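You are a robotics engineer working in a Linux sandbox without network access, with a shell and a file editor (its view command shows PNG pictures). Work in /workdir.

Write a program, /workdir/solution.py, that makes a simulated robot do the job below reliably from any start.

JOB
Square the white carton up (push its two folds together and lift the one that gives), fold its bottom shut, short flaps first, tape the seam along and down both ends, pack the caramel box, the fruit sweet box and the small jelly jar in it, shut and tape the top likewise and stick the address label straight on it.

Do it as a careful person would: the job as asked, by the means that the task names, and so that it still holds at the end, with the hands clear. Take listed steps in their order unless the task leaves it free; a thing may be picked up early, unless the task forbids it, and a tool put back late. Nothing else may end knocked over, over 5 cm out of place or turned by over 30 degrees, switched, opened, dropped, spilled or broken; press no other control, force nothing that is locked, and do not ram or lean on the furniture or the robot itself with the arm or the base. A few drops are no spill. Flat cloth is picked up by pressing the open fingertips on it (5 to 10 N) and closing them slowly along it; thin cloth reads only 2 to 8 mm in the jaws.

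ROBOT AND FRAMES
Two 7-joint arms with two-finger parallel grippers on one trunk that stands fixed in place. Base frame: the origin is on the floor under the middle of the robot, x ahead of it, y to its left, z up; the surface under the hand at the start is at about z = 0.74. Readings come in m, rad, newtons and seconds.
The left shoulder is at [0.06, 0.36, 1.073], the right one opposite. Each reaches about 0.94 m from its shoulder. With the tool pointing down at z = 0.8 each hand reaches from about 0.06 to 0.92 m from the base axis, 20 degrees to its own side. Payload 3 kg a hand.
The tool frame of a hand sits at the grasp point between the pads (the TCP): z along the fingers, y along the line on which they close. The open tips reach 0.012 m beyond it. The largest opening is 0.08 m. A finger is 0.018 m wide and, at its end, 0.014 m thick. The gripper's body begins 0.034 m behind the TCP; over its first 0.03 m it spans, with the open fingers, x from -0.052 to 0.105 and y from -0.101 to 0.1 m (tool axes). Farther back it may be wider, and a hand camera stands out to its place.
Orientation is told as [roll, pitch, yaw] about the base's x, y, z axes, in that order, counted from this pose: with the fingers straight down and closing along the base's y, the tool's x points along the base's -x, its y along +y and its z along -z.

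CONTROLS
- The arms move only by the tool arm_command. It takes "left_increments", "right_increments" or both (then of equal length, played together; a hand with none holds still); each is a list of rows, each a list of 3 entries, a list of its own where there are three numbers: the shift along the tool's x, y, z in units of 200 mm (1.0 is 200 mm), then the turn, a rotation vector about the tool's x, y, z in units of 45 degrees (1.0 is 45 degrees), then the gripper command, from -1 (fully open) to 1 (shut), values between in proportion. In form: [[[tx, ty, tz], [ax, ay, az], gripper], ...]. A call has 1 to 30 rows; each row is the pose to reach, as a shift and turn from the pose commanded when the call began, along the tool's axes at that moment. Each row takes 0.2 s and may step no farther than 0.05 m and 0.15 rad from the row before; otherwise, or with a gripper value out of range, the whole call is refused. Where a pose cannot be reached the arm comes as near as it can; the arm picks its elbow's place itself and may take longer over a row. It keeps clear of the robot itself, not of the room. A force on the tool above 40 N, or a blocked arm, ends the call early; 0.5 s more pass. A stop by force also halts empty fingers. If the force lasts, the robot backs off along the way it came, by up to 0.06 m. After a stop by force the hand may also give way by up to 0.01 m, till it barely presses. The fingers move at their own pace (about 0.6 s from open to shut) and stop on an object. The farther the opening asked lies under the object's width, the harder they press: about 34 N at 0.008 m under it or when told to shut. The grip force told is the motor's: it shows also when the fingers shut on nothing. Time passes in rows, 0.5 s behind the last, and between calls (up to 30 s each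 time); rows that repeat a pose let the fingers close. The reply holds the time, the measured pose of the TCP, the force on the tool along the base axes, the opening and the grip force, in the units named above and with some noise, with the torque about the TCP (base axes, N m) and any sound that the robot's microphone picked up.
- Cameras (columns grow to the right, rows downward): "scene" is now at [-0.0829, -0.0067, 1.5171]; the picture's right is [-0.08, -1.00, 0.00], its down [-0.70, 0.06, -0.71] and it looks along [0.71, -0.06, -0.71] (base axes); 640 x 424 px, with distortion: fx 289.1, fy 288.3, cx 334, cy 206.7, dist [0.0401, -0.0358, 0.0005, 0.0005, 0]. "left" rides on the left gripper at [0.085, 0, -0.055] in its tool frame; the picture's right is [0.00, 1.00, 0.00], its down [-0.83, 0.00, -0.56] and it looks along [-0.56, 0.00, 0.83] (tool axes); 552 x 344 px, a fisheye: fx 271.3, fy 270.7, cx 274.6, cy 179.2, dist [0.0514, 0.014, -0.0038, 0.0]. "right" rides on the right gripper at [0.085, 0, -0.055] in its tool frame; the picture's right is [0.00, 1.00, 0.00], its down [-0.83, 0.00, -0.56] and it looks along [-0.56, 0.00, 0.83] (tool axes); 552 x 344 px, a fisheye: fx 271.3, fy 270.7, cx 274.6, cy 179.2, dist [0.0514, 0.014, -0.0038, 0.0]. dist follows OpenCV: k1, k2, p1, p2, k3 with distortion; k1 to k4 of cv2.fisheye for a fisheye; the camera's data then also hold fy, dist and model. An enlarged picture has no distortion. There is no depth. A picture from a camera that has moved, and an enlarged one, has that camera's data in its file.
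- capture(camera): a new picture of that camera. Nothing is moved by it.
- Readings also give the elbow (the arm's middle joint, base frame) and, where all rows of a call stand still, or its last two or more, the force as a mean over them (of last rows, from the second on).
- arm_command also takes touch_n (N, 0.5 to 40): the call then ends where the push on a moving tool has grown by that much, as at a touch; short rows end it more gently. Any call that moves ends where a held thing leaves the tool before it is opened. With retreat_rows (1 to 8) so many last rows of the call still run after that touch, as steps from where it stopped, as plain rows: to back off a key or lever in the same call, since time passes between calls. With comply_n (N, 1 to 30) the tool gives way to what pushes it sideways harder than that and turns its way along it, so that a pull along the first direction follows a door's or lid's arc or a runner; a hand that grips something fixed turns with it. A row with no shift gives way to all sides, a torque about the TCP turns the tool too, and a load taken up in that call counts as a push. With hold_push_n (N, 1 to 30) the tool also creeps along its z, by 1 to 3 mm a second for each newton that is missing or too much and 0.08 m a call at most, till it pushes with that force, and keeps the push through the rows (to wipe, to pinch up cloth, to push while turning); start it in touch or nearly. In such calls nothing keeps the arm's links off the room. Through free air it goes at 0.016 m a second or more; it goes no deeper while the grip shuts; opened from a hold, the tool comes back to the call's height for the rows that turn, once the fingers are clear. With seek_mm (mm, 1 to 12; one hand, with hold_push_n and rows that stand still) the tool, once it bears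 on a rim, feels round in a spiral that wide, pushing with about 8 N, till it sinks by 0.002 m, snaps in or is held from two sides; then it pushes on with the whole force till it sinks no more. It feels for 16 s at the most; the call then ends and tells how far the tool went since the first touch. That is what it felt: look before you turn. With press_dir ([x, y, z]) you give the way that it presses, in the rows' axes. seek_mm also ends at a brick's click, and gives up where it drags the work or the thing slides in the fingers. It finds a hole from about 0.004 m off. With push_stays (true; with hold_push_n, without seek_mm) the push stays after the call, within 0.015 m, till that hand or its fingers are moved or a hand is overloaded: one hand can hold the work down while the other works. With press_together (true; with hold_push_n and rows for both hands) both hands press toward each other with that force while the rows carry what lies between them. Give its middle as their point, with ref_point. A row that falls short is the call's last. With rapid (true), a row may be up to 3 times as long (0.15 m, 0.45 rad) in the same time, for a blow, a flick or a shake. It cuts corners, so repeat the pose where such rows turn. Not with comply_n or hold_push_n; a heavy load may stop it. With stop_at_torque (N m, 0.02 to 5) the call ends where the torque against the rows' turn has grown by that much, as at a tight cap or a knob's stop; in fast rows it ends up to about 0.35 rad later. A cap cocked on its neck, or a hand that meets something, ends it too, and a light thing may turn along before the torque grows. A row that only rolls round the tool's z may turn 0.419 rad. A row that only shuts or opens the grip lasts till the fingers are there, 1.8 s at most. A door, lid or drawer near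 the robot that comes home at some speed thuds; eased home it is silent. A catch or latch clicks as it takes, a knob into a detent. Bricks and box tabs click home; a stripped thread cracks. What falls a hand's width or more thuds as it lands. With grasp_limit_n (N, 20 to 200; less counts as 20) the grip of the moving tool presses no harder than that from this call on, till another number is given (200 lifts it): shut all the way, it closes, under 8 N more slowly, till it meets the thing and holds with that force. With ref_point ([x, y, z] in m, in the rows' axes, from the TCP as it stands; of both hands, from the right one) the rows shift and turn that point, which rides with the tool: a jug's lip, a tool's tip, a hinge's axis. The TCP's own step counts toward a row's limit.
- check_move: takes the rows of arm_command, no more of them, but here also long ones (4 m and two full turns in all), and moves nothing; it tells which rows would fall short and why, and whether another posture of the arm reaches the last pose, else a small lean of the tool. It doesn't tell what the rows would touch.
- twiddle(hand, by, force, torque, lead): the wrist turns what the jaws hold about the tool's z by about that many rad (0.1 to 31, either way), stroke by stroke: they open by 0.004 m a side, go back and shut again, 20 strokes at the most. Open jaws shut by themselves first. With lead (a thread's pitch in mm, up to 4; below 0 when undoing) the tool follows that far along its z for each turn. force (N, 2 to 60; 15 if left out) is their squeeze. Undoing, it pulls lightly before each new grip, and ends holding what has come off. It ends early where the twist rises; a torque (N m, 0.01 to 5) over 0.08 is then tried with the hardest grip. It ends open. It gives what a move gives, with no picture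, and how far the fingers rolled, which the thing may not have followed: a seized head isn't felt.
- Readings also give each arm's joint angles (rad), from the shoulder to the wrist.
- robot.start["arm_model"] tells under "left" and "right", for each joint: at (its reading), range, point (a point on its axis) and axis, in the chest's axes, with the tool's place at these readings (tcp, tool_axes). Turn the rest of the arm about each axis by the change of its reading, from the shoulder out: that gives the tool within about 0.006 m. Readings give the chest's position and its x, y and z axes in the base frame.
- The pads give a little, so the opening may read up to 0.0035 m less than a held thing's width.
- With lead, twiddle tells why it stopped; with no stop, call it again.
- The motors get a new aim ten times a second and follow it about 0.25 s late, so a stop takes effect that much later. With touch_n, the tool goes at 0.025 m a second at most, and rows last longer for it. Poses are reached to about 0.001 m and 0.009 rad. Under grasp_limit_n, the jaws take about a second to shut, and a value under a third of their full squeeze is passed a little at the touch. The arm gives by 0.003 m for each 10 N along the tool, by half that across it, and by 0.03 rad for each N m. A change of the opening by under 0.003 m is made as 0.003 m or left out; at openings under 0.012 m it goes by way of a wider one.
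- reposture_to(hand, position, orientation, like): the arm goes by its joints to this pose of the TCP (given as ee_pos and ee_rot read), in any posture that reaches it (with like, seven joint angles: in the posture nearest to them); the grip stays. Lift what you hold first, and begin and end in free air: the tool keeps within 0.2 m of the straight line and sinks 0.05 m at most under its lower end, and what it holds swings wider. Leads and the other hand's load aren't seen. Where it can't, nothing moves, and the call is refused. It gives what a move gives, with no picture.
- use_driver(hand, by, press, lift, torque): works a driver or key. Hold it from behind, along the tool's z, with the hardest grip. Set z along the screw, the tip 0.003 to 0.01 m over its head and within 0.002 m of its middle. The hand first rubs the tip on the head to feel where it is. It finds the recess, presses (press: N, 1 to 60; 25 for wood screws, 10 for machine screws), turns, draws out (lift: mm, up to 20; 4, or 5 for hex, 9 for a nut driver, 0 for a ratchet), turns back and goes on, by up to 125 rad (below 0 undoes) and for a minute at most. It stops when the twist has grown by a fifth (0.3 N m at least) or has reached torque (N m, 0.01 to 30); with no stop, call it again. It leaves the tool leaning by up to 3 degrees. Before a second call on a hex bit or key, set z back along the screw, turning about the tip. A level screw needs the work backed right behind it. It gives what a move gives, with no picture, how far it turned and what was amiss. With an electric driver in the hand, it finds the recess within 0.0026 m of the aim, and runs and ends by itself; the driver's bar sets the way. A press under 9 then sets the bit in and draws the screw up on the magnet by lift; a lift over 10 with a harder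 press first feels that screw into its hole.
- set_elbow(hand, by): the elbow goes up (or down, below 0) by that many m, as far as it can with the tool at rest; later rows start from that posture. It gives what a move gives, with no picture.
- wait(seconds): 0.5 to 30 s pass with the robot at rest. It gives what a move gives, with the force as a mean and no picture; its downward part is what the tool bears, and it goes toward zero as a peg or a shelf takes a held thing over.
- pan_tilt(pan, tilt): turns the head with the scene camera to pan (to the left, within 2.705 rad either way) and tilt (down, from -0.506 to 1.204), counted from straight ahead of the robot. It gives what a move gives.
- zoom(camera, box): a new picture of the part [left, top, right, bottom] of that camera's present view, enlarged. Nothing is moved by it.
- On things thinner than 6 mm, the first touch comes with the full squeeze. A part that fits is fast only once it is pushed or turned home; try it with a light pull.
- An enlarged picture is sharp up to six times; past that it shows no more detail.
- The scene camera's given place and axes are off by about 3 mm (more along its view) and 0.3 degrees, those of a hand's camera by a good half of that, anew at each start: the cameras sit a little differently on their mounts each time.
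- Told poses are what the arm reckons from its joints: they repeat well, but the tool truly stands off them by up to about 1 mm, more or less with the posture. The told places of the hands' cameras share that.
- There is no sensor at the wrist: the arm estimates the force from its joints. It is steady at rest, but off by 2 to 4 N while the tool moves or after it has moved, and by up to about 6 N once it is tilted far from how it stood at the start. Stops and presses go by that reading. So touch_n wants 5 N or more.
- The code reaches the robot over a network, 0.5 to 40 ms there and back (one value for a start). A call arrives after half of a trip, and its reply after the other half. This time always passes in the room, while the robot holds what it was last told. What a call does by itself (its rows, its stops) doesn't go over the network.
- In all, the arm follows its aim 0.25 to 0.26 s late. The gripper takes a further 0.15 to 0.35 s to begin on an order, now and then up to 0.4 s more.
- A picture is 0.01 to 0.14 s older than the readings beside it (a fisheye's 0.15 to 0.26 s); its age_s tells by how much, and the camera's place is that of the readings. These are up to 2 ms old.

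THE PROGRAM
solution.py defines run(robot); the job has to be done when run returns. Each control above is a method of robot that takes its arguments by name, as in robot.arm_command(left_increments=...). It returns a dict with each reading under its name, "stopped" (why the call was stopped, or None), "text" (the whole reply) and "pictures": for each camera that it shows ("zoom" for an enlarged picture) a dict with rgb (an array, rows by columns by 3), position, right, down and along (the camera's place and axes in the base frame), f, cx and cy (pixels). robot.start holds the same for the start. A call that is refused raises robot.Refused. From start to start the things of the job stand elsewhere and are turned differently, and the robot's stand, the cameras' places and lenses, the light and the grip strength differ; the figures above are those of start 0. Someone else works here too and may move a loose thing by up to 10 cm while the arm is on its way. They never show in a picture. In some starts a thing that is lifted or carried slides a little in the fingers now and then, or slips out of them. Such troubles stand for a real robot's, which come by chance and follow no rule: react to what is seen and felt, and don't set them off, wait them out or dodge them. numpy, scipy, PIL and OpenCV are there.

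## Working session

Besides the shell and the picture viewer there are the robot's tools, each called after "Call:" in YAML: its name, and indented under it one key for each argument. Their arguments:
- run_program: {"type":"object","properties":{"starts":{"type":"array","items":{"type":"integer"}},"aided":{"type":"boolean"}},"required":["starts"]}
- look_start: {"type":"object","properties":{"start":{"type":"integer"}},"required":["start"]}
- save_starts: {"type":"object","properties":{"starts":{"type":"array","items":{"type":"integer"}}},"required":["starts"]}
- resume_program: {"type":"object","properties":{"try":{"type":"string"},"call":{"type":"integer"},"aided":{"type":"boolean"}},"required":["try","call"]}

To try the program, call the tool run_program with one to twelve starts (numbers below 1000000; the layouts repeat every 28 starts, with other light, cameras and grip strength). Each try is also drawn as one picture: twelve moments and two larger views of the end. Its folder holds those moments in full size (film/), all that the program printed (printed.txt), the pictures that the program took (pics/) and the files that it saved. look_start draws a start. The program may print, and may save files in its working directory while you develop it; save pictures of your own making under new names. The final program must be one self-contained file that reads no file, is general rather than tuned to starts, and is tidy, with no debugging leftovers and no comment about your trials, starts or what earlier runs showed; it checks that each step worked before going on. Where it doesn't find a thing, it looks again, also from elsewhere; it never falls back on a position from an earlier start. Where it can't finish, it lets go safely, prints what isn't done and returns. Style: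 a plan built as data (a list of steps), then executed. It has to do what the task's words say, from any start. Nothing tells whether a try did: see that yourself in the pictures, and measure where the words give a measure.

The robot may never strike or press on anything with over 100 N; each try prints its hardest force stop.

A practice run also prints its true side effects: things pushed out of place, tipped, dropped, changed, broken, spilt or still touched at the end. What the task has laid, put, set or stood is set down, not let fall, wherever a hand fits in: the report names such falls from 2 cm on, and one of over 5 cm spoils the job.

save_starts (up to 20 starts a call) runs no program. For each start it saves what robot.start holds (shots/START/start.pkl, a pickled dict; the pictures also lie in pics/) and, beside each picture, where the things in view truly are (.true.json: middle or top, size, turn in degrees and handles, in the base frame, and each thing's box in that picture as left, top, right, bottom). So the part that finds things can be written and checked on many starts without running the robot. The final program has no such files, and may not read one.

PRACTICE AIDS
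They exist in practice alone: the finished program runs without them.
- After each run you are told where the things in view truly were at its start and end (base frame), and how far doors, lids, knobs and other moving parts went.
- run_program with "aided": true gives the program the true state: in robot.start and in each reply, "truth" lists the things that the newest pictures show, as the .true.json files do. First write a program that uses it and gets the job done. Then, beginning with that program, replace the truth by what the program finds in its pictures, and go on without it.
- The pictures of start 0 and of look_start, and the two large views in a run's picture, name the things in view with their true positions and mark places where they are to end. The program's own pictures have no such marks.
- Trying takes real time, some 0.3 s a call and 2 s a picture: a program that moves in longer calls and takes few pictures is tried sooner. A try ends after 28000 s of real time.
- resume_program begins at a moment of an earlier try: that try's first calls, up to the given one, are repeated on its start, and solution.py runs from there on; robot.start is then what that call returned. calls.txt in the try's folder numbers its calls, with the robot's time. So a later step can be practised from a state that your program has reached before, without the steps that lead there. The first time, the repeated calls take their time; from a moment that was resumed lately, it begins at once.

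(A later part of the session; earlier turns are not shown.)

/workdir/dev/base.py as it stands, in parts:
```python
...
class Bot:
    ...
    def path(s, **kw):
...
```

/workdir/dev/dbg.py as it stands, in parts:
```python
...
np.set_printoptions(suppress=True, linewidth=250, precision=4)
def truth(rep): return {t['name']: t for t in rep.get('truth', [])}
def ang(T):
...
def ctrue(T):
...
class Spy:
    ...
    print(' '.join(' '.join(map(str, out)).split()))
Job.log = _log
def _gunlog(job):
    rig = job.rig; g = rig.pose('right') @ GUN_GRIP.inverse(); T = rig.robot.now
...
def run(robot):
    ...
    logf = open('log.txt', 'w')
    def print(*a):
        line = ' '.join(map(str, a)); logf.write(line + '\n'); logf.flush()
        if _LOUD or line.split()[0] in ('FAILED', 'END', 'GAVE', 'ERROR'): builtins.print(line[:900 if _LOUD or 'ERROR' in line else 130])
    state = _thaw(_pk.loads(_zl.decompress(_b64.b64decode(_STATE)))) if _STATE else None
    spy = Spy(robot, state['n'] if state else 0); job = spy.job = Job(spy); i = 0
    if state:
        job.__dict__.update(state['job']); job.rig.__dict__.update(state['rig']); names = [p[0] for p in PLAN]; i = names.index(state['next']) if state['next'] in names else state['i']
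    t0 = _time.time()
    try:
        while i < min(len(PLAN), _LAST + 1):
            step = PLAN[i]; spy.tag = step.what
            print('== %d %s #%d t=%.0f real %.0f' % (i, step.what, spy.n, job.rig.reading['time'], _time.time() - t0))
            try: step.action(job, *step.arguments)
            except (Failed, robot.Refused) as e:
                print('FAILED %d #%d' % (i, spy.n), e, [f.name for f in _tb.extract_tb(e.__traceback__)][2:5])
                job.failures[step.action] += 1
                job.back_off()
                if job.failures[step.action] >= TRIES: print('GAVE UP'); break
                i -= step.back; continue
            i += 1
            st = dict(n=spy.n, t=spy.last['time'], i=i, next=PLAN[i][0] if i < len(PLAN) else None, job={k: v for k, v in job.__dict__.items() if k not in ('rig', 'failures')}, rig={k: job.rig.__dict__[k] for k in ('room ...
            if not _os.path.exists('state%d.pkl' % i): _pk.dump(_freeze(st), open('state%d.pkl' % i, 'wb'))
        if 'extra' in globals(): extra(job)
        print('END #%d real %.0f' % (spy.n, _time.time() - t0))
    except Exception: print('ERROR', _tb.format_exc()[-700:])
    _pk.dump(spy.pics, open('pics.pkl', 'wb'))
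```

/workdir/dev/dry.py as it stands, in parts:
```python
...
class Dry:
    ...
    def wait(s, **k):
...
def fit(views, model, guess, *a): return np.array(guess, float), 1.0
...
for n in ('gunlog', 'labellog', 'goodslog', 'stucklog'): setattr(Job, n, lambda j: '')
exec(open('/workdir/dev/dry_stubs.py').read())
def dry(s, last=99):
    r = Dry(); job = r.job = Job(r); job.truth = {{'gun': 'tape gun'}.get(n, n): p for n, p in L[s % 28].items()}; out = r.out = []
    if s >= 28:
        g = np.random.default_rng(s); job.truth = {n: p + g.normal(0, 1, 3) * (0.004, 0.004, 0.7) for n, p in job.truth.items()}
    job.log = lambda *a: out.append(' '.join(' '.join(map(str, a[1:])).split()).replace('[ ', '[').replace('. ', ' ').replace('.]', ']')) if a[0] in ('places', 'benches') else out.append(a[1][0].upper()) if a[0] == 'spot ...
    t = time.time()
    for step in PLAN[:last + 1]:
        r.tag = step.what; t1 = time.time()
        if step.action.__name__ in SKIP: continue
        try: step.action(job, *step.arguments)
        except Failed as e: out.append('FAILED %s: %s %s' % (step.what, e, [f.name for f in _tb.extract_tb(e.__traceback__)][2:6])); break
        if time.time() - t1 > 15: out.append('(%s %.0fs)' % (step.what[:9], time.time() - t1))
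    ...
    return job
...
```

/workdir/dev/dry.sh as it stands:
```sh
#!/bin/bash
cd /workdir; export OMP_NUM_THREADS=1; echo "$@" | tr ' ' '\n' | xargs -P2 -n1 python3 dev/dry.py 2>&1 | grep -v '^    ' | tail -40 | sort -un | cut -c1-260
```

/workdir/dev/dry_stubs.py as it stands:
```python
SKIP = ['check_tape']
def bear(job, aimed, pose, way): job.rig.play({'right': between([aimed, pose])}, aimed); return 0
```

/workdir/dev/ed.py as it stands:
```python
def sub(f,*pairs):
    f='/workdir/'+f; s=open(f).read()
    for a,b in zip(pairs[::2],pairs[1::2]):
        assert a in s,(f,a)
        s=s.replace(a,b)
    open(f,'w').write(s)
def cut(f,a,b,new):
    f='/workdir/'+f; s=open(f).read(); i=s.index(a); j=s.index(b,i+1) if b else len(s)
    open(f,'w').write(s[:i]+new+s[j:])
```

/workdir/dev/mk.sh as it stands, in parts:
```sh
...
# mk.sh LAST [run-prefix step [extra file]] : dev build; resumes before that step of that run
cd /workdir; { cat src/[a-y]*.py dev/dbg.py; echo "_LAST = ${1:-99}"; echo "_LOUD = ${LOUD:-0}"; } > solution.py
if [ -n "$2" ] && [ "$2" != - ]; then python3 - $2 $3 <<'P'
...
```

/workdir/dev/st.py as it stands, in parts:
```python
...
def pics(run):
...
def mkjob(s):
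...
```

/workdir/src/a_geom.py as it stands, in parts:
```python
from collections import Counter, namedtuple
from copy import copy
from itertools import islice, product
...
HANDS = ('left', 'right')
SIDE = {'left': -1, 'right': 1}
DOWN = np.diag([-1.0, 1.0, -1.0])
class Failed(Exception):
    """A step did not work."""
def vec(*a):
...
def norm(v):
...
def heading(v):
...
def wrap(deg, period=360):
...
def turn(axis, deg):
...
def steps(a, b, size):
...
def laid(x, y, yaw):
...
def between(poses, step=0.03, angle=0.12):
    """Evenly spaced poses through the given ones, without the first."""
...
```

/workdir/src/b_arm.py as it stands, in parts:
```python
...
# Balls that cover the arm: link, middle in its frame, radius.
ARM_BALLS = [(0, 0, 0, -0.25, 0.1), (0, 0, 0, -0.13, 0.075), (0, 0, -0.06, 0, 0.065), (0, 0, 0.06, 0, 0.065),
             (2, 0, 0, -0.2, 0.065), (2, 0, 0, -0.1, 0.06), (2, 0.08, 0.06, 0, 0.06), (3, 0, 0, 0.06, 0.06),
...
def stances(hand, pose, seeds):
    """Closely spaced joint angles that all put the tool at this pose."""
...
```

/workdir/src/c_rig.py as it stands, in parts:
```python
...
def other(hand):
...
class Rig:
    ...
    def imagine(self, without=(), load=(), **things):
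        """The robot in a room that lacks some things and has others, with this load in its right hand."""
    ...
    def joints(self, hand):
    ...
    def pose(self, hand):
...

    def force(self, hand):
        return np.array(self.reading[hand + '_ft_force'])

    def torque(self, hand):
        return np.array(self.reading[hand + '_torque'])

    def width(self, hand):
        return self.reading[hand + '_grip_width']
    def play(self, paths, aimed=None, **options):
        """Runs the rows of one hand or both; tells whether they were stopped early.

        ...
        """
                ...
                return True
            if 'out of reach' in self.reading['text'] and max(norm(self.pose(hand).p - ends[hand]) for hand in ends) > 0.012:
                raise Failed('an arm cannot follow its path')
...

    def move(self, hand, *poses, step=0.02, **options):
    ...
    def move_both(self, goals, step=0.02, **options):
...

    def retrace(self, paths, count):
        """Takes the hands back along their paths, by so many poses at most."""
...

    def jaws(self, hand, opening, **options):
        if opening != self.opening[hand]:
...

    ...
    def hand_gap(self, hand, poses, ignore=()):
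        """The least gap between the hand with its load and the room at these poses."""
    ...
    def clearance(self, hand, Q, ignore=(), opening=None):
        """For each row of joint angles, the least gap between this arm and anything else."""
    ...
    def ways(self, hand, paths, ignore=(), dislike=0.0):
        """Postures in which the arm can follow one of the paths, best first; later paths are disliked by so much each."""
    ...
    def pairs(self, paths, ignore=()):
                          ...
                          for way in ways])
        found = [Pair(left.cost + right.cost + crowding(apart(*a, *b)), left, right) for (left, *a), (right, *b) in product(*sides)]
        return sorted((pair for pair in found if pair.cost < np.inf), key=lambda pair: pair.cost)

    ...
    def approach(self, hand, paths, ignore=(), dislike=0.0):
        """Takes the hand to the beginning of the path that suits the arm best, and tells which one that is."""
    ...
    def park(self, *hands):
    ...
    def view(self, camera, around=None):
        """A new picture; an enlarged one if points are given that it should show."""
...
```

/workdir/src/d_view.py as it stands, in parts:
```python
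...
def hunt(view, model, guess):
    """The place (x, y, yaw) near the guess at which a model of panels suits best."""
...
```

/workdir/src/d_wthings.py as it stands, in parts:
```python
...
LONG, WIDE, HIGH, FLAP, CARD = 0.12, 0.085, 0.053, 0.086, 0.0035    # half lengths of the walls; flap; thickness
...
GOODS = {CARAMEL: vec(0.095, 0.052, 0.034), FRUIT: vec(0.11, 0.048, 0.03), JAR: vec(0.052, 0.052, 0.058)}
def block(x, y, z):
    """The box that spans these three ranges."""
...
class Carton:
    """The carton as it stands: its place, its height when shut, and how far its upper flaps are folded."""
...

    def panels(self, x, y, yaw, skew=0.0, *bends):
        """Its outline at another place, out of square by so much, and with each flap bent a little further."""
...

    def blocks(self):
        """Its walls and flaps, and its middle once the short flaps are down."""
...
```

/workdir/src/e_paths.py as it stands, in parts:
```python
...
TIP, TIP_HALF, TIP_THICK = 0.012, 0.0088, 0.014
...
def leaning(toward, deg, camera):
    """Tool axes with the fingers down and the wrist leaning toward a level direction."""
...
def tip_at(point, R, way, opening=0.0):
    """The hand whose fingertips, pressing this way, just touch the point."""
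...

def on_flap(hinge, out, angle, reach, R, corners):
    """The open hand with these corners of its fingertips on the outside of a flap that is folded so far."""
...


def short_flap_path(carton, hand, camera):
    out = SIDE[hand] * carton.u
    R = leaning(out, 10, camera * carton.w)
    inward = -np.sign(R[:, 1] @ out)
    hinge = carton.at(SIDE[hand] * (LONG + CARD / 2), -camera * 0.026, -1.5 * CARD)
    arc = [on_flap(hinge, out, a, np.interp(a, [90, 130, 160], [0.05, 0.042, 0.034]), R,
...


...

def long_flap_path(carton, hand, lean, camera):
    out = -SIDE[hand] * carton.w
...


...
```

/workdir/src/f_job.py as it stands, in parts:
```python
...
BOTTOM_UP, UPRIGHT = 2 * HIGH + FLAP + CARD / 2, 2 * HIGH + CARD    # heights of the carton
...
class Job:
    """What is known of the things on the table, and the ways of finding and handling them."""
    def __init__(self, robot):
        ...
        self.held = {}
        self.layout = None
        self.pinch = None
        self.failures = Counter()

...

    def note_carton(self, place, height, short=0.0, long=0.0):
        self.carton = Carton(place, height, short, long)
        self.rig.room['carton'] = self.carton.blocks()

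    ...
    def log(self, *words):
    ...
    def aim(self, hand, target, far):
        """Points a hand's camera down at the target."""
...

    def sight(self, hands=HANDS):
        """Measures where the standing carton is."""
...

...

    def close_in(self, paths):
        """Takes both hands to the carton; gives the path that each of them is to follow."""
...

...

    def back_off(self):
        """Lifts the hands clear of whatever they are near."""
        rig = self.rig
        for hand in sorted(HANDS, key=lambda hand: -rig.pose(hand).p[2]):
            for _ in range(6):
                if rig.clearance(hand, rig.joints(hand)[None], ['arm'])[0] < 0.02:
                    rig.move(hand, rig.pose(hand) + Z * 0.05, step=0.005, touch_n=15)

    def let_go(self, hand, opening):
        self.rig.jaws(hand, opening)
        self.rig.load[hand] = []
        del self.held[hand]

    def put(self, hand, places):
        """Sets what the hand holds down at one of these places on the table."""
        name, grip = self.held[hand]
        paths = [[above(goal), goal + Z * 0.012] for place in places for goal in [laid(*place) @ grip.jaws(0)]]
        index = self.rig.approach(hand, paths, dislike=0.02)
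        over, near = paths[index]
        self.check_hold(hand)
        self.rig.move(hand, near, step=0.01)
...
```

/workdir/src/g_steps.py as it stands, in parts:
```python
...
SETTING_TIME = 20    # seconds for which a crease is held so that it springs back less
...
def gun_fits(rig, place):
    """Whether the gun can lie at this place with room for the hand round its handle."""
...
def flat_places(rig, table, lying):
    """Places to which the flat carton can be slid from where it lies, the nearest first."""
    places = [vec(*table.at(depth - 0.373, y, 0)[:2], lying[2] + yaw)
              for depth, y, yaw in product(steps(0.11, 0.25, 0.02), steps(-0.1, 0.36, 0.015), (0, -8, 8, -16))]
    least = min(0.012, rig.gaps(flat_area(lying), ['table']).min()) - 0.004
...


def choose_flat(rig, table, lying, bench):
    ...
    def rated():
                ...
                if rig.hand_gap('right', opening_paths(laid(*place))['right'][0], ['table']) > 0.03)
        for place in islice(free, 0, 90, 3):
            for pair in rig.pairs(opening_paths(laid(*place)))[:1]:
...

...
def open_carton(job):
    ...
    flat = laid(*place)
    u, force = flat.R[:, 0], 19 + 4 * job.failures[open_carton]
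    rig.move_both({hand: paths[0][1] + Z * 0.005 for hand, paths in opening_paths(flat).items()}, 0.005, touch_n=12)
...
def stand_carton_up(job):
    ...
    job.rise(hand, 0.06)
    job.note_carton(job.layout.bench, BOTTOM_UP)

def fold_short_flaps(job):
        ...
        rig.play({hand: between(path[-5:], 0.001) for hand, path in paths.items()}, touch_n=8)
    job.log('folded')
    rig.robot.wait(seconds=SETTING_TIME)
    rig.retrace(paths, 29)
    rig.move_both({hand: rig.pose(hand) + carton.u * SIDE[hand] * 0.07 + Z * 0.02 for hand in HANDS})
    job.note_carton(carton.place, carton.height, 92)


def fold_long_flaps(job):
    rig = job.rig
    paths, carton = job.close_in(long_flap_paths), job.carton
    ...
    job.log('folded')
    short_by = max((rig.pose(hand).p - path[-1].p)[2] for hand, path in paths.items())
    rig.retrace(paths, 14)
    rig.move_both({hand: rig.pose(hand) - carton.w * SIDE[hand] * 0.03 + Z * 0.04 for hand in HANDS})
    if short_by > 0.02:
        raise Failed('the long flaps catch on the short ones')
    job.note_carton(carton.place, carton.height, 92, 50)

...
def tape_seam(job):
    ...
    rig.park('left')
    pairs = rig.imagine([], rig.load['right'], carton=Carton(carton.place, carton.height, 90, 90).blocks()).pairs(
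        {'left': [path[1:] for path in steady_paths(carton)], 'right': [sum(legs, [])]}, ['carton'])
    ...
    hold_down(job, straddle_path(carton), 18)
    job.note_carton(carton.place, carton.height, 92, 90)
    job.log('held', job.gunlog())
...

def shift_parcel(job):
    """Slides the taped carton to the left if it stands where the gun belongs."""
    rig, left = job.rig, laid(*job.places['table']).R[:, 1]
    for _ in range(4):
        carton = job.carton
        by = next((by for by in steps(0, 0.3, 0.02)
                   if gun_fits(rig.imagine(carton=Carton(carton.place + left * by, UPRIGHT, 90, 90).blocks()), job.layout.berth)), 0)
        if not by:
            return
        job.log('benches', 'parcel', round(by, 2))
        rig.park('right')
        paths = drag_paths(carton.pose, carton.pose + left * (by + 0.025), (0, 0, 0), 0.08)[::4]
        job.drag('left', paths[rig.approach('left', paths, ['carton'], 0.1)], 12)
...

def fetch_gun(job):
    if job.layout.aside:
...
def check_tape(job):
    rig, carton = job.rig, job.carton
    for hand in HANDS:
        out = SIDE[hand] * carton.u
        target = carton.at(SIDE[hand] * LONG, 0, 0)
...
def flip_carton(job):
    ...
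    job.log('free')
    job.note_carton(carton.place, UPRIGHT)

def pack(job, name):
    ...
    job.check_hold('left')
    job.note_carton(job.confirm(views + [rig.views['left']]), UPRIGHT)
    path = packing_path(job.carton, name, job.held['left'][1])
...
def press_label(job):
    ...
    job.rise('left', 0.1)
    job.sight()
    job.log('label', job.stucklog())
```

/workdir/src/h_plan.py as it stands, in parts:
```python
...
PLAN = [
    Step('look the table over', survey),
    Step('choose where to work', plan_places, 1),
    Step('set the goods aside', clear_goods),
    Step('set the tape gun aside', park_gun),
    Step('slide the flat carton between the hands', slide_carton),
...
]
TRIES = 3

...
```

```bash
cd /workdir && grep -A5 "^#228 sight" runs/057_start4/log.txt | cut -c1-200; sed -n 229,242p runs/057_start4/calls.txt | tr '\n' ';'; python3 - <<'P'
exec(open('/workdir/dev/st.py').read())
for run in ('057_start4','057_start1','057_start3','057_start8','051'):
  for p in pics(run):
    if 'short' in p['tag'] and p['cam']=='scene' or (run=='051' and 'short' in p['tag']):
        c=ctrue(p['T']); R=turn(Z,wrap(heading(c[1][:,0])+55,180)-55)
        print(run,p['n'],[((1000*(np.array(p['rep'][h+'_ee_pos'])-c[0])@R).round().tolist(), round((Rotation.from_euler('xyz',p['rep'][h+'_ee_rot']).as_matrix()@DOWN)[:,0]@R[:,1],2)) for h in HANDS],round(c[2],1))
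P
```

```text
#228 sight [0.682 0.127] [-57.6 -0.9 1.1 2.6 2.1 -0.2] 0.82 ERR -1,-0/-0.8 th=88.9 c=[0.682 0.128 0.879] yaw=-56.8 tilt=0.0
#237 confirm [0.689 0.129] [-56.2 -2.9 -3.4 -1.7 -4.3 2.1] 0.81 ERR 7,1/0.7 th=88.9 c=[0.682 0.128 0.879] yaw=-56.8 tilt=0.0
#238 folded F [-6. 4. 1.] [ 6. -4. 3.] bb=-4 fb=-5 lb=53 rb=51 th=84.0 c=[0.685 0.127 0.879] yaw=-60.6 tilt=0.0
== 9 fold the long bottom flaps #241 t=455 real 535
#246 sight [0.681 0.128] [-58.5 -6. 0.8 -1.7 0.4 1. ] 0.67 ERR -0,0/0.0 fb=-2 lb=30 rb=28 th=84.1 c=[0.682 0.128 0.879] yaw=-58.5 tilt=0.0
#258 confirm [0.685 0.128] [-58.2 -7.3 0. 0. -3.1 -2.4] 0.59 ERR 4,0/0.3 fb=-2 lb=30 rb=28 th=84.1 c=[0.682 0.128 0.879] yaw=-58.5 tilt=0.0
229 418.8 s reposture_to;230 420.1 s reposture_to;231 421.5 s reposture_to;232 423.0 s reposture_to;233 424.4 s reposture_to;234 425.2 s arm_command;235 425.2 s capture;236 425.2 s capture;237 425.3 s capture;238 430.1 s arm_command;239 450.6 s wait;240 453.6 s arm_command;241 454.9 s arm_command;242 458.0 s reposture_to;057_start4 237 [([-203.0, 29.0, 103.0], np.float64(-1.0)), ([203.0, -29.0, 103.0], np.float64(1.0))] 88.9
057_start4 278 [([-205.0, 28.0, 103.0], np.float64(-1.0)), ([201.0, -30.0, 103.0], np.float64(1.0))] 89.8
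057_start1 182 [([-206.0, 23.0, 103.0], np.float64(-1.0)), ([201.0, 28.0, 102.0], np.float64(-1.0))] 88.2
057_start3 182 [([-204.0, 24.0, 104.0], np.float64(-1.0)), ([204.0, 27.0, 103.0], np.float64(-1.0))] 88.1
057_start8 138 [([-202.0, 24.0, 103.0], np.float64(-1.0)), ([205.0, 36.0, 103.0], np.float64(-1.0))] 86.9
051 371 [([-140.0, -32.0, 301.0], np.float64(-0.23)), ([72.0, -116.0, 301.0], np.float64(-0.83))] 88.8
051 372 [([-140.0, -32.0, 301.0], np.float64(-0.23)), ([72.0, -116.0, 301.0], np.float64(-0.83))] 88.8
```

```bash
cd /workdir && python3 - <<'P'
exec(open('dev/ed.py').read())
sub('src/b_arm.py', "(0, 0, -0.06, 0, 0.065), (0, 0, 0.06, 0, 0.065)", "(0, 0, -0.06, 0, 0.085), (0, 0, 0.06, 0, 0.085)")
sub('src/c_rig.py', "if 'out of reach' in self.reading['text'] and max(norm(self.pose(hand).p - ends[hand]) for hand in ends) > 0.012:",
    "if 'out of reach' in self.reading['text'] and (aimed or max(norm(self.pose(hand).p - ends[hand]) for hand in ends) > 0.012):",
    """    def force(self, hand):
        return np.array(self.reading[hand + '_ft_force'])

    def torque(self, hand):
        return np.array(self.reading[hand + '_torque'])

""", "")
sub('dev/dbg.py', "Job.log = _log", "Job.log = _log\nRig.force = lambda s, h: np.array(s.reading[h + '_ft_force'])")
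cut('src/e_paths.py', "def short_flap_path(", "def long_flap_path(", '''def short_flap_path(carton, hand):
    out = SIDE[hand] * carton.u
    R = leaning(out, 10, -carton.w)
    inward = -np.sign(R[:, 1] @ out)
    hinge = carton.at(SIDE[hand] * (LONG + CARD / 2), 0.026, -1.5 * CARD)
    arc = [on_flap(hinge, out, a, np.interp(a, [90, 130, 160], [0.05, 0.042, 0.034]), R,
                   [(0, inward * y, TIP) for y in (0.04, 0.04 + TIP_THICK)]) for a in steps(0, 180, 5)]
    return [arc[0] + out * 0.025] + arc


def short_flap_paths(carton):
    return {hand: [short_flap_path(carton, hand)] for hand in HANDS}


''')
sub('src/e_paths.py', "def on_flap(", '''def push_paths(carton, goal, out):
    """The open fingertips push on the wall that faces this way, in the carton's axes, till the carton stands at the goal."""
    point = out * vec(LONG + CARD, WIDE + CARD, 0) + Z * max(0.07, carton.height - 0.09)
    touches = [tip_at(point, leaning(out, lean, camera * out), -out, 0.08) for lean, camera in ((48, 1), (70, -1))]
    start, end, off = laid(*carton.place), laid(*goal), out * 0.04 + Z * 0.02
    return [[start @ (touch + off), start @ touch, end @ touch, end @ (touch + off)] for touch in touches]


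def on_flap(''')
cut('src/f_job.py', "    def sight(", "    def close_in(", '''    def measure(self, views, place, doubt):
        """The carton's place near this one according to the views, and the share of its outline that they show there."""
        values, share = fit(views, self.carton.panels, [*place, 0, 0, 0, 0, 0], vec(doubt, doubt, 400 * doubt, 4, 4, 4, 4, 4), 0.008 + 0.8 * doubt)
        self.log('sight' if doubt > 0.01 else 'confirm', values, share)
        return values[:3], share

    def sight(self, hands=HANDS):
        """Measures where the standing carton is, and pushes it back if it has left the place chosen for it."""
        rig = self.rig
        for tried in range(5):
            for hand in sorted(hands, key=lambda hand: norm(rig.pose(hand).p - self.carton.pose.p)):
                self.aim(hand, self.carton.at(0, 0, -0.03), 0.4)
            views = [rig.view(hand) for hand in hands]
            place, share = self.measure(views, self.carton.place, 0.02)
            if share < 0.75:
                place, share = max((place, share), self.measure(views, hunt(views[0], self.carton.panels, place), 0.02), key=lambda found: found[1])
            if share < 0.52:
                rig.park(*HANDS)
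                self.note_carton(place=hunt(rig.view('scene'), self.carton.panels, self.carton.place))
                continue
            self.note_carton(place=place)
            if norm((place - self.bench) / (1, 1, 250)) < 0.025 + 0.005 * tried or not self.push_carton():
                return views
        raise Failed('the carton does not stand as it should')

    def push_carton(self):
        """Pushes the standing carton toward its place, away from the table's edge first; tells whether a hand could do so."""
        rig, pushed = self.rig, False
        u, w, _ = laid(*self.bench).R.T
        ahead = [(along * ((laid(*self.bench).p - self.carton.pose.p) @ along), along, axis) for along, axis in ((u, X), (w, Y))]
        for shift, along, axis in sorted(ahead, key=lambda option: -option[0][0]):
            goal = vec(*(self.carton.pose.p + shift)[:2], self.bench[2])
            if norm((goal - self.carton.place) / (1, 1, 250)) > 0.012:
                paths = push_paths(self.carton, goal, -np.sign(shift @ along) * axis)
                for _, hand in sorted((way.cost, hand) for hand in HANDS if hand not in self.held
                                      for way in rig.ways(hand, paths, ['arm', 'carton'])[:1])[:1]:
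                    rig.park(other(hand))
                    *push, away = paths[rig.approach(hand, paths, ['carton'])]
                    rig.move(hand, *push, step=0.005, touch_n=12)
                    self.log('pushed', hand, shift)
                    rig.move(hand, rig.pose(hand) + (away.p - push[-1].p))
                    self.note_carton(place=goal)
                    pushed = True
        return pushed

    def confirm(self, views):
        """Makes sure from these views that the carton still stands where it was measured, and gives its place in them."""
        place, share = self.measure(views, self.carton.place, 0.005)
        if share < 0.4 or norm(place[:2] - self.carton.place[:2]) > 0.012:
            raise Failed('the carton has moved')
        return place

''')
sub('src/f_job.py', """    def note_carton(self, place, height, short=0.0, long=0.0):
        self.carton = Carton(place, height, short, long)
""", """    def note_carton(self, **changes):
        self.carton = self.carton.changed(**changes)
""", "        self.layout = None\n", "        self.layout = None\n        self.bench = None\n", "self.failures = Counter()", "self.tries = 0")
sub('src/d_wthings.py', "    def panels(self, x", """    def changed(self, **changes):
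        return Carton(**dict(place=self.place, height=self.height, short=self.short, long=self.long) | changes)

    def panels(self, x""")
sub('src/g_steps.py', "job.note_carton(job.layout.bench, BOTTOM_UP)", "job.bench, job.carton = job.layout.bench, Carton(job.layout.bench, BOTTOM_UP)\n    job.note_carton()",
 "job.note_carton(carton.place, carton.height, 92, 50)", "job.note_carton(long=45)",
 "job.note_carton(carton.place, carton.height, 92, 90)", "job.note_carton(long=90)",
 "job.note_carton(carton.place, carton.height, 92)", "job.note_carton(short=92)",
 "job.note_carton(carton.place, UPRIGHT)", "job.note_carton(height=UPRIGHT, short=0, long=0)",
 "job.note_carton(job.confirm(views + [rig.views['left']]), UPRIGHT)", "job.note_carton(place=job.confirm(views + [rig.views['left']]))",
 "carton=Carton(carton.place, carton.height, 90, 90).blocks()", "carton=carton.changed(long=90).blocks()",
 "19 + 4 * job.failures[open_carton]", "19 + 4 * job.tries",
 "steps(-0.1, 0.36, 0.015), (0, -8, 8, -16))]", "steps(-0.1, 0.36, 0.015))]", "lying[2] + yaw)\n              for depth, y, yaw in", "lying[2])\n              for depth, y in",
 "islice(free, 0, 90, 3)", "islice(free, 0, 60, 2)")
cut('src/g_steps.py', "def shift_parcel(", "def fetch_gun(", '''def shift_parcel(job):
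    """Pushes the taped carton to the left if it stands where the gun belongs."""
    left = laid(*job.places['table']).R[:, 1]
    by = next((by for by in steps(0, 0.3, 0.02)
               if gun_fits(job.rig.imagine(carton=job.carton.changed(place=job.carton.place + left * by).blocks()), job.layout.berth)), 0)
    if by:
        job.log('benches', 'parcel', round(by, 2))
        job.bench = job.carton.place + left * (by + 0.04)
        job.sight()


''')
sub('src/g_steps.py', """    rig, carton = job.rig, job.carton
    for hand in HANDS:
        out = SIDE[hand] * carton.u""", """    job.sight()
    rig, carton = job.rig, job.carton
    for hand in HANDS:
        out = SIDE[hand] * carton.u""")
cut('src/h_plan.py', "TRIES = 3", None, '''TRIES = 4


def run(robot):
    job, at, failures = Job(robot), 0, Counter()
    while at < len(PLAN):
        step, job.tries = PLAN[at], failures[at]
        try:
            step.action(job, *step.arguments)
            at += 1
        except (Failed, robot.Refused) as why:
            print('Could not %s: %s.' % (step.what, why))
            failures[at] += 1
            job.back_off()
            if failures[at] == TRIES:
                job.give_up()
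                print('Not done: %s.' % '; '.join(step.what for step in PLAN[at:]))
                return
            at -= step.back
''')
cut('src/f_job.py', "    def back_off(", "    def let_go(", '''    def back_off(self):
        """Lifts the hands clear of whatever they are near and takes them aside."""
        rig = self.rig
        hands = sorted(HANDS, key=lambda hand: -rig.pose(hand).p[2])
        for hand, _ in product(hands, range(6)):
            with suppress(Failed):
                if rig.clearance(hand, rig.joints(hand)[None], ['arm'])[0] < 0.02:
                    rig.move(hand, rig.pose(hand) + Z * 0.05, step=0.005, touch_n=15)
        for hand in hands * 2:
            with suppress(Failed):
                rig.park(hand)

    def give_up(self):
        """Sets down what the hands hold, each thing where it was taken from."""
        for hand, (name, _) in list(self.held.items()):
            with suppress(Failed):
                self.put(hand, [self.places[name] + Z * spin for spin in range(0, 360, 90)])
        self.back_off()

''')
sub('src/a_geom.py', "from copy import copy", "from contextlib import suppress\nfrom copy import copy")
sub('dev/dbg.py', "job.failures[step.action] += 1", "failures[i] += 1", "if job.failures[step.action] >= TRIES: print('GAVE UP'); break", "if failures[i] >= _TRIES: print('GAVE UP'); job.give_up(); break",
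 "step = PLAN[i]; spy.tag", "job.tries = failures[i]; step = PLAN[i]; spy.tag", "    t0 = _time.time()\n", "    t0 = _time.time(); failures = Counter()\n    if state and job.bench is None and job.carton: job.bench = job.layout.bench\n", "def truth(rep)", "_TRIES = 3\ndef truth(rep)")
open('dev/dry_stubs.py','w').write("""SKIP = ['check_tape']
def bear(job, aimed, pose, way, face): job.rig.play({'right': between([aimed, pose])}, aimed); return pose, 0
""")
P
time dev/dry.sh $(seq 0 19)
```

```text
0 9.6 2.3 [0 0.13 0 ] [0.59 0.04 -57 ] [-0.02 0.02] (choose wh 15s) C F (1, 30) #413 35s
1 9.7 1.4 [-0.01 0.08 0 ] [-0.01 0.08 0 ] [0.58 0.06 -57 ] [-0.02 0.06] [0.19 -0.15 0 ] (choose wh 15s) J C F parcel 0.04 (1, 30) #489 38s
2 9.6 2.0 [-0.01 0.09 0 ] [-0.04 0.04 0 ] [0.58 0.05 -57 ] [0 0.07] [0.15 -0.2 0 ] (choose wh 17s) J C F parcel 0.1 (1, 30) #500 37s
3 9.6 1.4 [-0.01 0.09 0 ] [-0.01 0.09 0 ] [0.56 0.02 -57 ] [0 0.07] [0.16 -0.17 0 ] (choose wh 15s) J C F parcel 0.08 (1, 30) #489 36s
4 FAILED choose where to work: there is no place where both arms can work on the carton [] #4 55s
5 10.3 2.6 [-0.01 0.06 0 ] [-0 -0.05 0 ] [0.64 0.11 -57 ] [0 0.03] [0.19 -0.23 0 ] (choose wh 35s) C F parcel 0.1 FAILED fetch the tape gun: the right arm finds no way there ['carry_gun', 'put', 'approach'] #418 53s
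6 9.6 2.3 [-0.02 0.14 0 ] [0.58 0.04 -57 ] [0 0.01] (choose wh 15s) J C F (1, 30) #402 32s
7 9.9 2.2 [-0.04 0.08 0 ] [0.63 0.09 -53 ] [0.02 0.03] (choose wh 23s) J C F (1, 30) #429 41s
8 9.6 2.3 [-0.03 0.09 0 ] [0.6 0.08 -53 ] [0 0.07] (choose wh 20s) C F (1, 30) #411 38s
9 9.6 2.2 [-0.03 0.11 0 ] [0.58 0.04 -53 ] [0.02 0.04] J C F (1, 30) #427 33s
10 9.6 1.8 [-0.03 0.06 0 ] [0.6 0.06 -53 ] [0.01 0.04] (choose wh 16s) J C (1, 0) #402 33s
11 9.6 1.4 [-0.01 0.06 0 ] [-0.01 0.06 0 ] [0.58 0.03 -57 ] [0 0.02] [0.11 -0.17 0 ] (choose wh 15s) C parcel 0.06 (1, 30) #456 34s
12 9.9 2.9 [-0.02 0.08 0 ] [-0.06 0.02 0 ] [0.61 0.09 -53 ] [-0.03 0.06] [0.17 -0.23 0 ] (choose wh 20s) J C parcel 0.12 FAILED fetch the tape gun: the right arm finds no way there ['carry_gun', 'put', 'approach'] #412 37s
13 9.7 2.2 [-0.02 0.09 0 ] [0.62 0.09 -53 ] [0 0.07] (choose wh 17s) J C F (1, 30) #425 34s
14 10.0 2.1 [-0.02 0.09 0 ] [0.59 0.05 -57 ] [0 0.07] (choose wh 16s) C F (1, 30) #406 34s
15 11.6 2.1 [-0.01 0.1 0 ] [0.66 0.04 -57 ] [0.03 0.06] J C F (1, 0) #432 30s
16 9.6 2.2 [-0.06 0.11 0 ] [0.6 0.04 -57 ] [0 0] (choose wh 15s) C (1, 30) #385 31s
17 13.5 1.8 [-0.01 0.07 0 ] [0.67 0 -53 ] [0 0.04] (choose wh 53s) J C F (1, 0) #437 71s
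18 12.8 2.1 [0.01 0.04 0 ] [-0.03 0.03 0 ] [0.67 0.05 -57 ] [0 0.04] [0.11 -0.19 0 ] (choose wh 93s) J C F (1, 30) #467 112s
19 10.6 2.3 [-0.04 0.09 0 ] [0.61 0.11 -57 ] [0 0.07] (choose wh 19s) C F (1, 30) #409 36s
real	7m27.625s
user	14m14.046s
sys	0m1.749s
```

```bash
cd /workdir && cat > /tmp/t.py <<'P'
exec(open('/workdir/dev/st.py').read())
job=mkjob(4); rig=job.rig.imagine([*GOODS,'flat carton','tape gun','table','leaflet','label'], floor=[block((-1,2),(-2,2),(0,0.74))])
print(job.places['table'], job.places['leaflet'],job.places['tape gun'])
def sfp(carton, hand, camera, lean):
    out = SIDE[hand] * carton.u
    R = leaning(out, lean, camera*carton.w)
    inward = -np.sign(R[:, 1] @ out)
    hinge = carton.at(SIDE[hand] * (LONG + CARD / 2), -camera*0.026, -1.5 * CARD)
    arc = [on_flap(hinge, out, a, np.interp(a, [90, 130, 160], [0.05, 0.042, 0.034]), R,
                   [(0, inward * y, TIP) for y in (0.04, 0.04 + TIP_THICK)]) for a in steps(0, 180, 5)]
    return [arc[0] + out * 0.025] + arc
for pl in [(0.58,0.04,-57),(0.64,0.1,-57),(0.69,0.12,-57),(0.69,0.04,-53),(0.72,0.1,-53)]:
  for h in (BOTTOM_UP,UPRIGHT):
    c=Carton(pl,h)
    print(pl,round(h,2),[[[round(w.cost,1) for w in rig.ways(hand,[sfp(c,hand,cam,10)],['arm'])[:1]] for hand in HANDS] for cam in (1,-1)])
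P
export OMP_NUM_THREADS=1; python3 /tmp/t.py | sed 's/np.float64//g'
```

```text
[0.9545 0.129  2.0018] [ 1.0556  0.283  -0.3327] [ 0.8918 -0.1329 -4.0892]
(0.58, 0.04, -57) 0.19 [[[(0.4)], [(0.5)]], [[(0.2)], [(0.1)]]]
(0.58, 0.04, -57) 0.11 [[[(0.4)], [(0.5)]], [[(0.2)], [(0.2)]]]
(0.64, 0.1, -57) 0.19 [[[(0.4)], [(0.5)]], [[(0.2)], [(0.2)]]]
(0.64, 0.1, -57) 0.11 [[[(0.4)], [(0.5)]], [[(0.2)], [(0.2)]]]
(0.69, 0.12, -57) 0.19 [[[(0.4)], [(0.5)]], [[(0.2)], []]]
(0.69, 0.12, -57) 0.11 [[[(0.4)], [(0.5)]], [[(0.2)], []]]
(0.69, 0.04, -53) 0.19 [[[(0.4)], [(0.6)]], [[(0.2)], []]]
(0.69, 0.04, -53) 0.11 [[[(0.4)], [(0.6)]], [[(0.2)], []]]
(0.72, 0.1, -53) 0.19 [[[(0.4)], []], [[(0.2)], []]]
(0.72, 0.1, -53) 0.11 [[[(0.4)], []], [[(0.2)], []]]
```

```bash
cd /workdir && python3 - <<'P'
exec(open('dev/ed.py').read())
sub('src/e_paths.py', "def short_flap_path(carton, hand):", "def short_flap_path(carton, hand, camera):", "R = leaning(out, 10, -carton.w)", "R = leaning(out, 10, camera * carton.w)",
 "(LONG + CARD / 2), 0.026, -1.5 * CARD)", "(LONG + CARD / 2), -camera * 0.026, -1.5 * CARD)",
 "    return {hand: [short_flap_path(carton, hand)] for hand in HANDS}", '''    """Both hands have their cameras on the same side, or they would push the carton out of square."""
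    return {hand: [short_flap_path(carton, hand, camera) for camera in (1, -1)] for hand in HANDS} | {'alike': True}''')
sub('src/c_rig.py', "left, right) for (left, *a), (right, *b) in product(*sides)]", "left, right) for (left, *a), (right, *b) in product(*sides)\n                 if left.index == right.index or 'alike' not in paths]")
sub('dev/dry.py', "if a[0] in ('places', 'benches')", "if a[0] in ('places', 'benches', 'pushed')")
P
dev/dry.sh 4 5 12 17
```

```text
4 12.9 inf 13.3 1.8 [-0.01 0.05 0 ] [0.01 -0.01 0 ] [0.69 0.09 -53 ] [0 0] [0.04 -0.28 0 ] (choose wh 35s) J C (1, 30) #443 54s
5 10.3 2.6 [-0.01 0.06 0 ] [-0 -0.05 0 ] [0.64 0.11 -57 ] [0 0.03] [0.19 -0.23 0 ] (choose wh 19s) C F parcel 0.1 left [0.0402 0.0261 0 ] FAILED fetch the tape gun: the right arm finds no way there ['carry_gun', 'put', 'approach'] #418 37s
12 9.9 2.9 [-0.02 0.08 0 ] [-0.06 0.02 0 ] [0.61 0.09 -53 ] [-0.03 0.06] [0.17 -0.23 0 ] (choose wh 22s) J C parcel 0.12 left [0.0537 0.0405 0 ] FAILED fetch the tape gun: the right arm finds no way there ['carry_gun', 'put', 'approach'] #412 41s
17 13.2 1.8 [-0.01 0.07 0 ] [0.68 0.05 -53 ] [0 0.04] (choose wh 17s) J C F (1, 0) #435 34s
```

```bash
cd /workdir && cat > /tmp/t.py <<'P'
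import sys; sys.argv=['x']
exec(open('/workdir/dev/dry.py').read())
job=dry(12,24); rig=job.rig; c=job.carton
print(c.place, job.bench, job.places['label'], job.places['tape gun'], job.places['table'])
for p in push_paths(c,job.bench,X):
    print([ (n,round(float(rig.hand_gap('right',between(p),[m for m in rig.room if m!=n])),3)) for n in rig.room])
    for h in HANDS: print(h,len(stances(h,p[0],rig.seeds)),len(stances(h,p[2],rig.seeds)), len(rig.ways(h,[p],['arm','carton'])))
P
export OMP_NUM_THREADS=1; python3 /tmp/t.py | sed 's/np.float64//g'
```

```text
12 9.9 2.9 [-0.02 0.08 0 ] [-0.06 0.02 0 ] [0.61 0.09 -53 ] [-0.03 0.06] [0.17 -0.23 0 ] (choose wh 21s) J C parcel 0.12 left [0.0537 0.0405 0 ] #402 38s
[  0.6678   0.1315 -53.    ] [  0.5804   0.2474 -53.    ] [ 0.68  -0.219 12.   ] [ 0.903 -0.238 12.   ] [ 0.855   0.2452 12.1595]
[('table', 0.025), ('stand', 0.432), ('leaflet', 0.162), ('label', 0.047), ('carton', -0.019), ('tape gun', 0.096)]
left 0 18 0
right 0 35 0
[('table', 0.032), ('stand', 0.434), ('leaflet', 0.157), ('label', 0.015), ('carton', -0.016), ('tape gun', 0.117)]
left 0 0 0
right 0 0 0
```

```bash
cd /workdir && python3 - <<'P'
exec(open('dev/ed.py').read())
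sub('src/e_paths.py', """    point = out * vec(LONG + CARD, WIDE + CARD, 0) + Z * max(0.07, carton.height - 0.09)
    touches = [tip_at(point, leaning(out, lean, camera * out), -out, 0.08) for lean, camera in ((48, 1), (70, -1))]
""", """    point = out * vec(LONG + CARD, WIDE + CARD, 0) + Z * max(0.075, carton.height - 0.09)
    styles = ((0, 1), (0, -1)) if carton.long == 90 and carton.height < point[2] + 0.04 else ((45, 1), (70, -1))
    touches = [tip_at(point, leaning(out, lean, camera * out), -out, 0.08) for lean, camera in styles]
""")
sub('src/g_steps.py', """    job.log('folded')
    rig.robot.wait(seconds=SETTING_TIME)
    rig.retrace(paths, 29)
    rig.move_both({hand: rig.pose(hand) + carton.u * SIDE[hand] * 0.07 + Z * 0.02 for hand in HANDS})
    job.note_carton(short=92)
""", """    job.log('folded')
    angle = 5 * min(rig.progress(hand, path) for hand, path in paths.items()) - 5
    rig.robot.wait(seconds=SETTING_TIME)
    rig.retrace(paths, 29)
    rig.move_both({hand: rig.pose(hand) + carton.u * SIDE[hand] * 0.07 * (angle > 90) + Z * 0.02 for hand in HANDS})
    job.note_carton(short=min(92, 0.6 * angle))
    if angle < 138:
        raise Failed('the short flaps catch on something')
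""", """    rig.move_both({hand: rig.pose(hand) - carton.w * SIDE[hand] * 0.03 + Z * 0.04 for hand in HANDS})
    if short_by > 0.02:
        raise Failed('the long flaps catch on the short ones')
""", """    if angle < 60:
        raise Failed('the long flaps catch on the short ones')
    rig.move_both({hand: rig.pose(hand) - carton.w * SIDE[hand] * 0.03 + Z * 0.04 for hand in HANDS})
""", "short_by = max((rig.pose(hand).p - path[-1].p)[2] for hand, path in paths.items())", "angle = 5 * min(rig.progress(hand, path) for hand, path in paths.items()) - 5")
cut('src/c_rig.py', "    def retrace(", "    def jaws(", '''    def progress(self, hand, path):
        """To which pose of the path the hand has got."""
        return np.argmin([norm(pose.p - self.pose(hand).p) for pose in path])

    def retrace(self, paths, count):
        """Takes the hands back along their paths, by so many poses at most."""
        self.play({hand: between([self.pose(hand), *path[self.progress(hand, path[1:])::-1][:count - 1]]) for hand, path in paths.items()})

''')
P
dev/dry.sh 5 12 $(seq 20 27); dev/mk.sh 99
```

```text
5 10.3 2.6 [-0.01 0.06 0 ] [-0 -0.05 0 ] [0.64 0.11 -57 ] [0 0.03] [0.19 -0.23 0 ] (choose wh 19s) C F parcel 0.1 right [0.0402 0.0261 0 ] right [-0.0716 0.1103 -0 ] (-1, 30) #478 39s
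12 9.9 2.9 [-0.02 0.08 0 ] [-0.06 0.02 0 ] [0.61 0.09 -53 ] [-0.03 0.06] [0.17 -0.23 0 ] (choose wh 21s) J C parcel 0.12 right [0.0537 0.0405 0 ] right [-0.0874 0.116 -0 ] (1, 30) #471 43s
20 9.6 1.3 [-0 0.02 0 ] [0.57 0.03 -57 ] [0 0] (choose wh 16s) J C F (1, 0) #395 35s
21 9.6 2.0 [-0.01 0.07 0 ] [-0.04 0.03 0 ] [0.59 0.05 -53 ] [-0.03 0.06] [0.16 -0.24 0 ] (choose wh 19s) C F parcel 0.12 right [0.0615 0.0463 0 ] right [-0.0844 0.112 -0 ] (1, 30) #474 42s
22 9.7 2.1 [-0.01 0.09 0 ] [0.59 0.02 -57 ] [0.03 0.06] (choose wh 16s) J C F (1, 30) #427 36s
23 9.6 2.6 [-0.04 0.09 0 ] [0.6 0.09 -53 ] [0 0.01] (choose wh 18s) J C F (1, 0) #401 36s
24 10.3 2.1 [-0 0.1 0 ] [0.63 0.03 -57 ] [0 0.07] J C F (1, 0) #437 34s
25 9.9 3.1 [-0.06 0.11 0 ] [0.63 0.11 -53 ] [0 0] (choose wh 21s) J C F (1, 0) #411 38s
26 9.8 1.7 [-0.01 0.08 0 ] [-0.02 0.04 0 ] [0.62 0.08 -57 ] [-0.03 0.06] [0.17 -0.23 0 ] (choose wh 21s) parcel 0.02 right [0.0177 0.0115 0 ] right [-0.0306 0.0471 -0 ] (1, 30) #467 40s
27 12.6 inf 12.6 1.3 [-0.01 0.03 0 ] [-0.01 0.03 0 ] [0.68 0.09 -57 ] [0 0.01] [0.13 -0.16 0 ] (choose wh 27s) J C (1, 30) #422 43s
```

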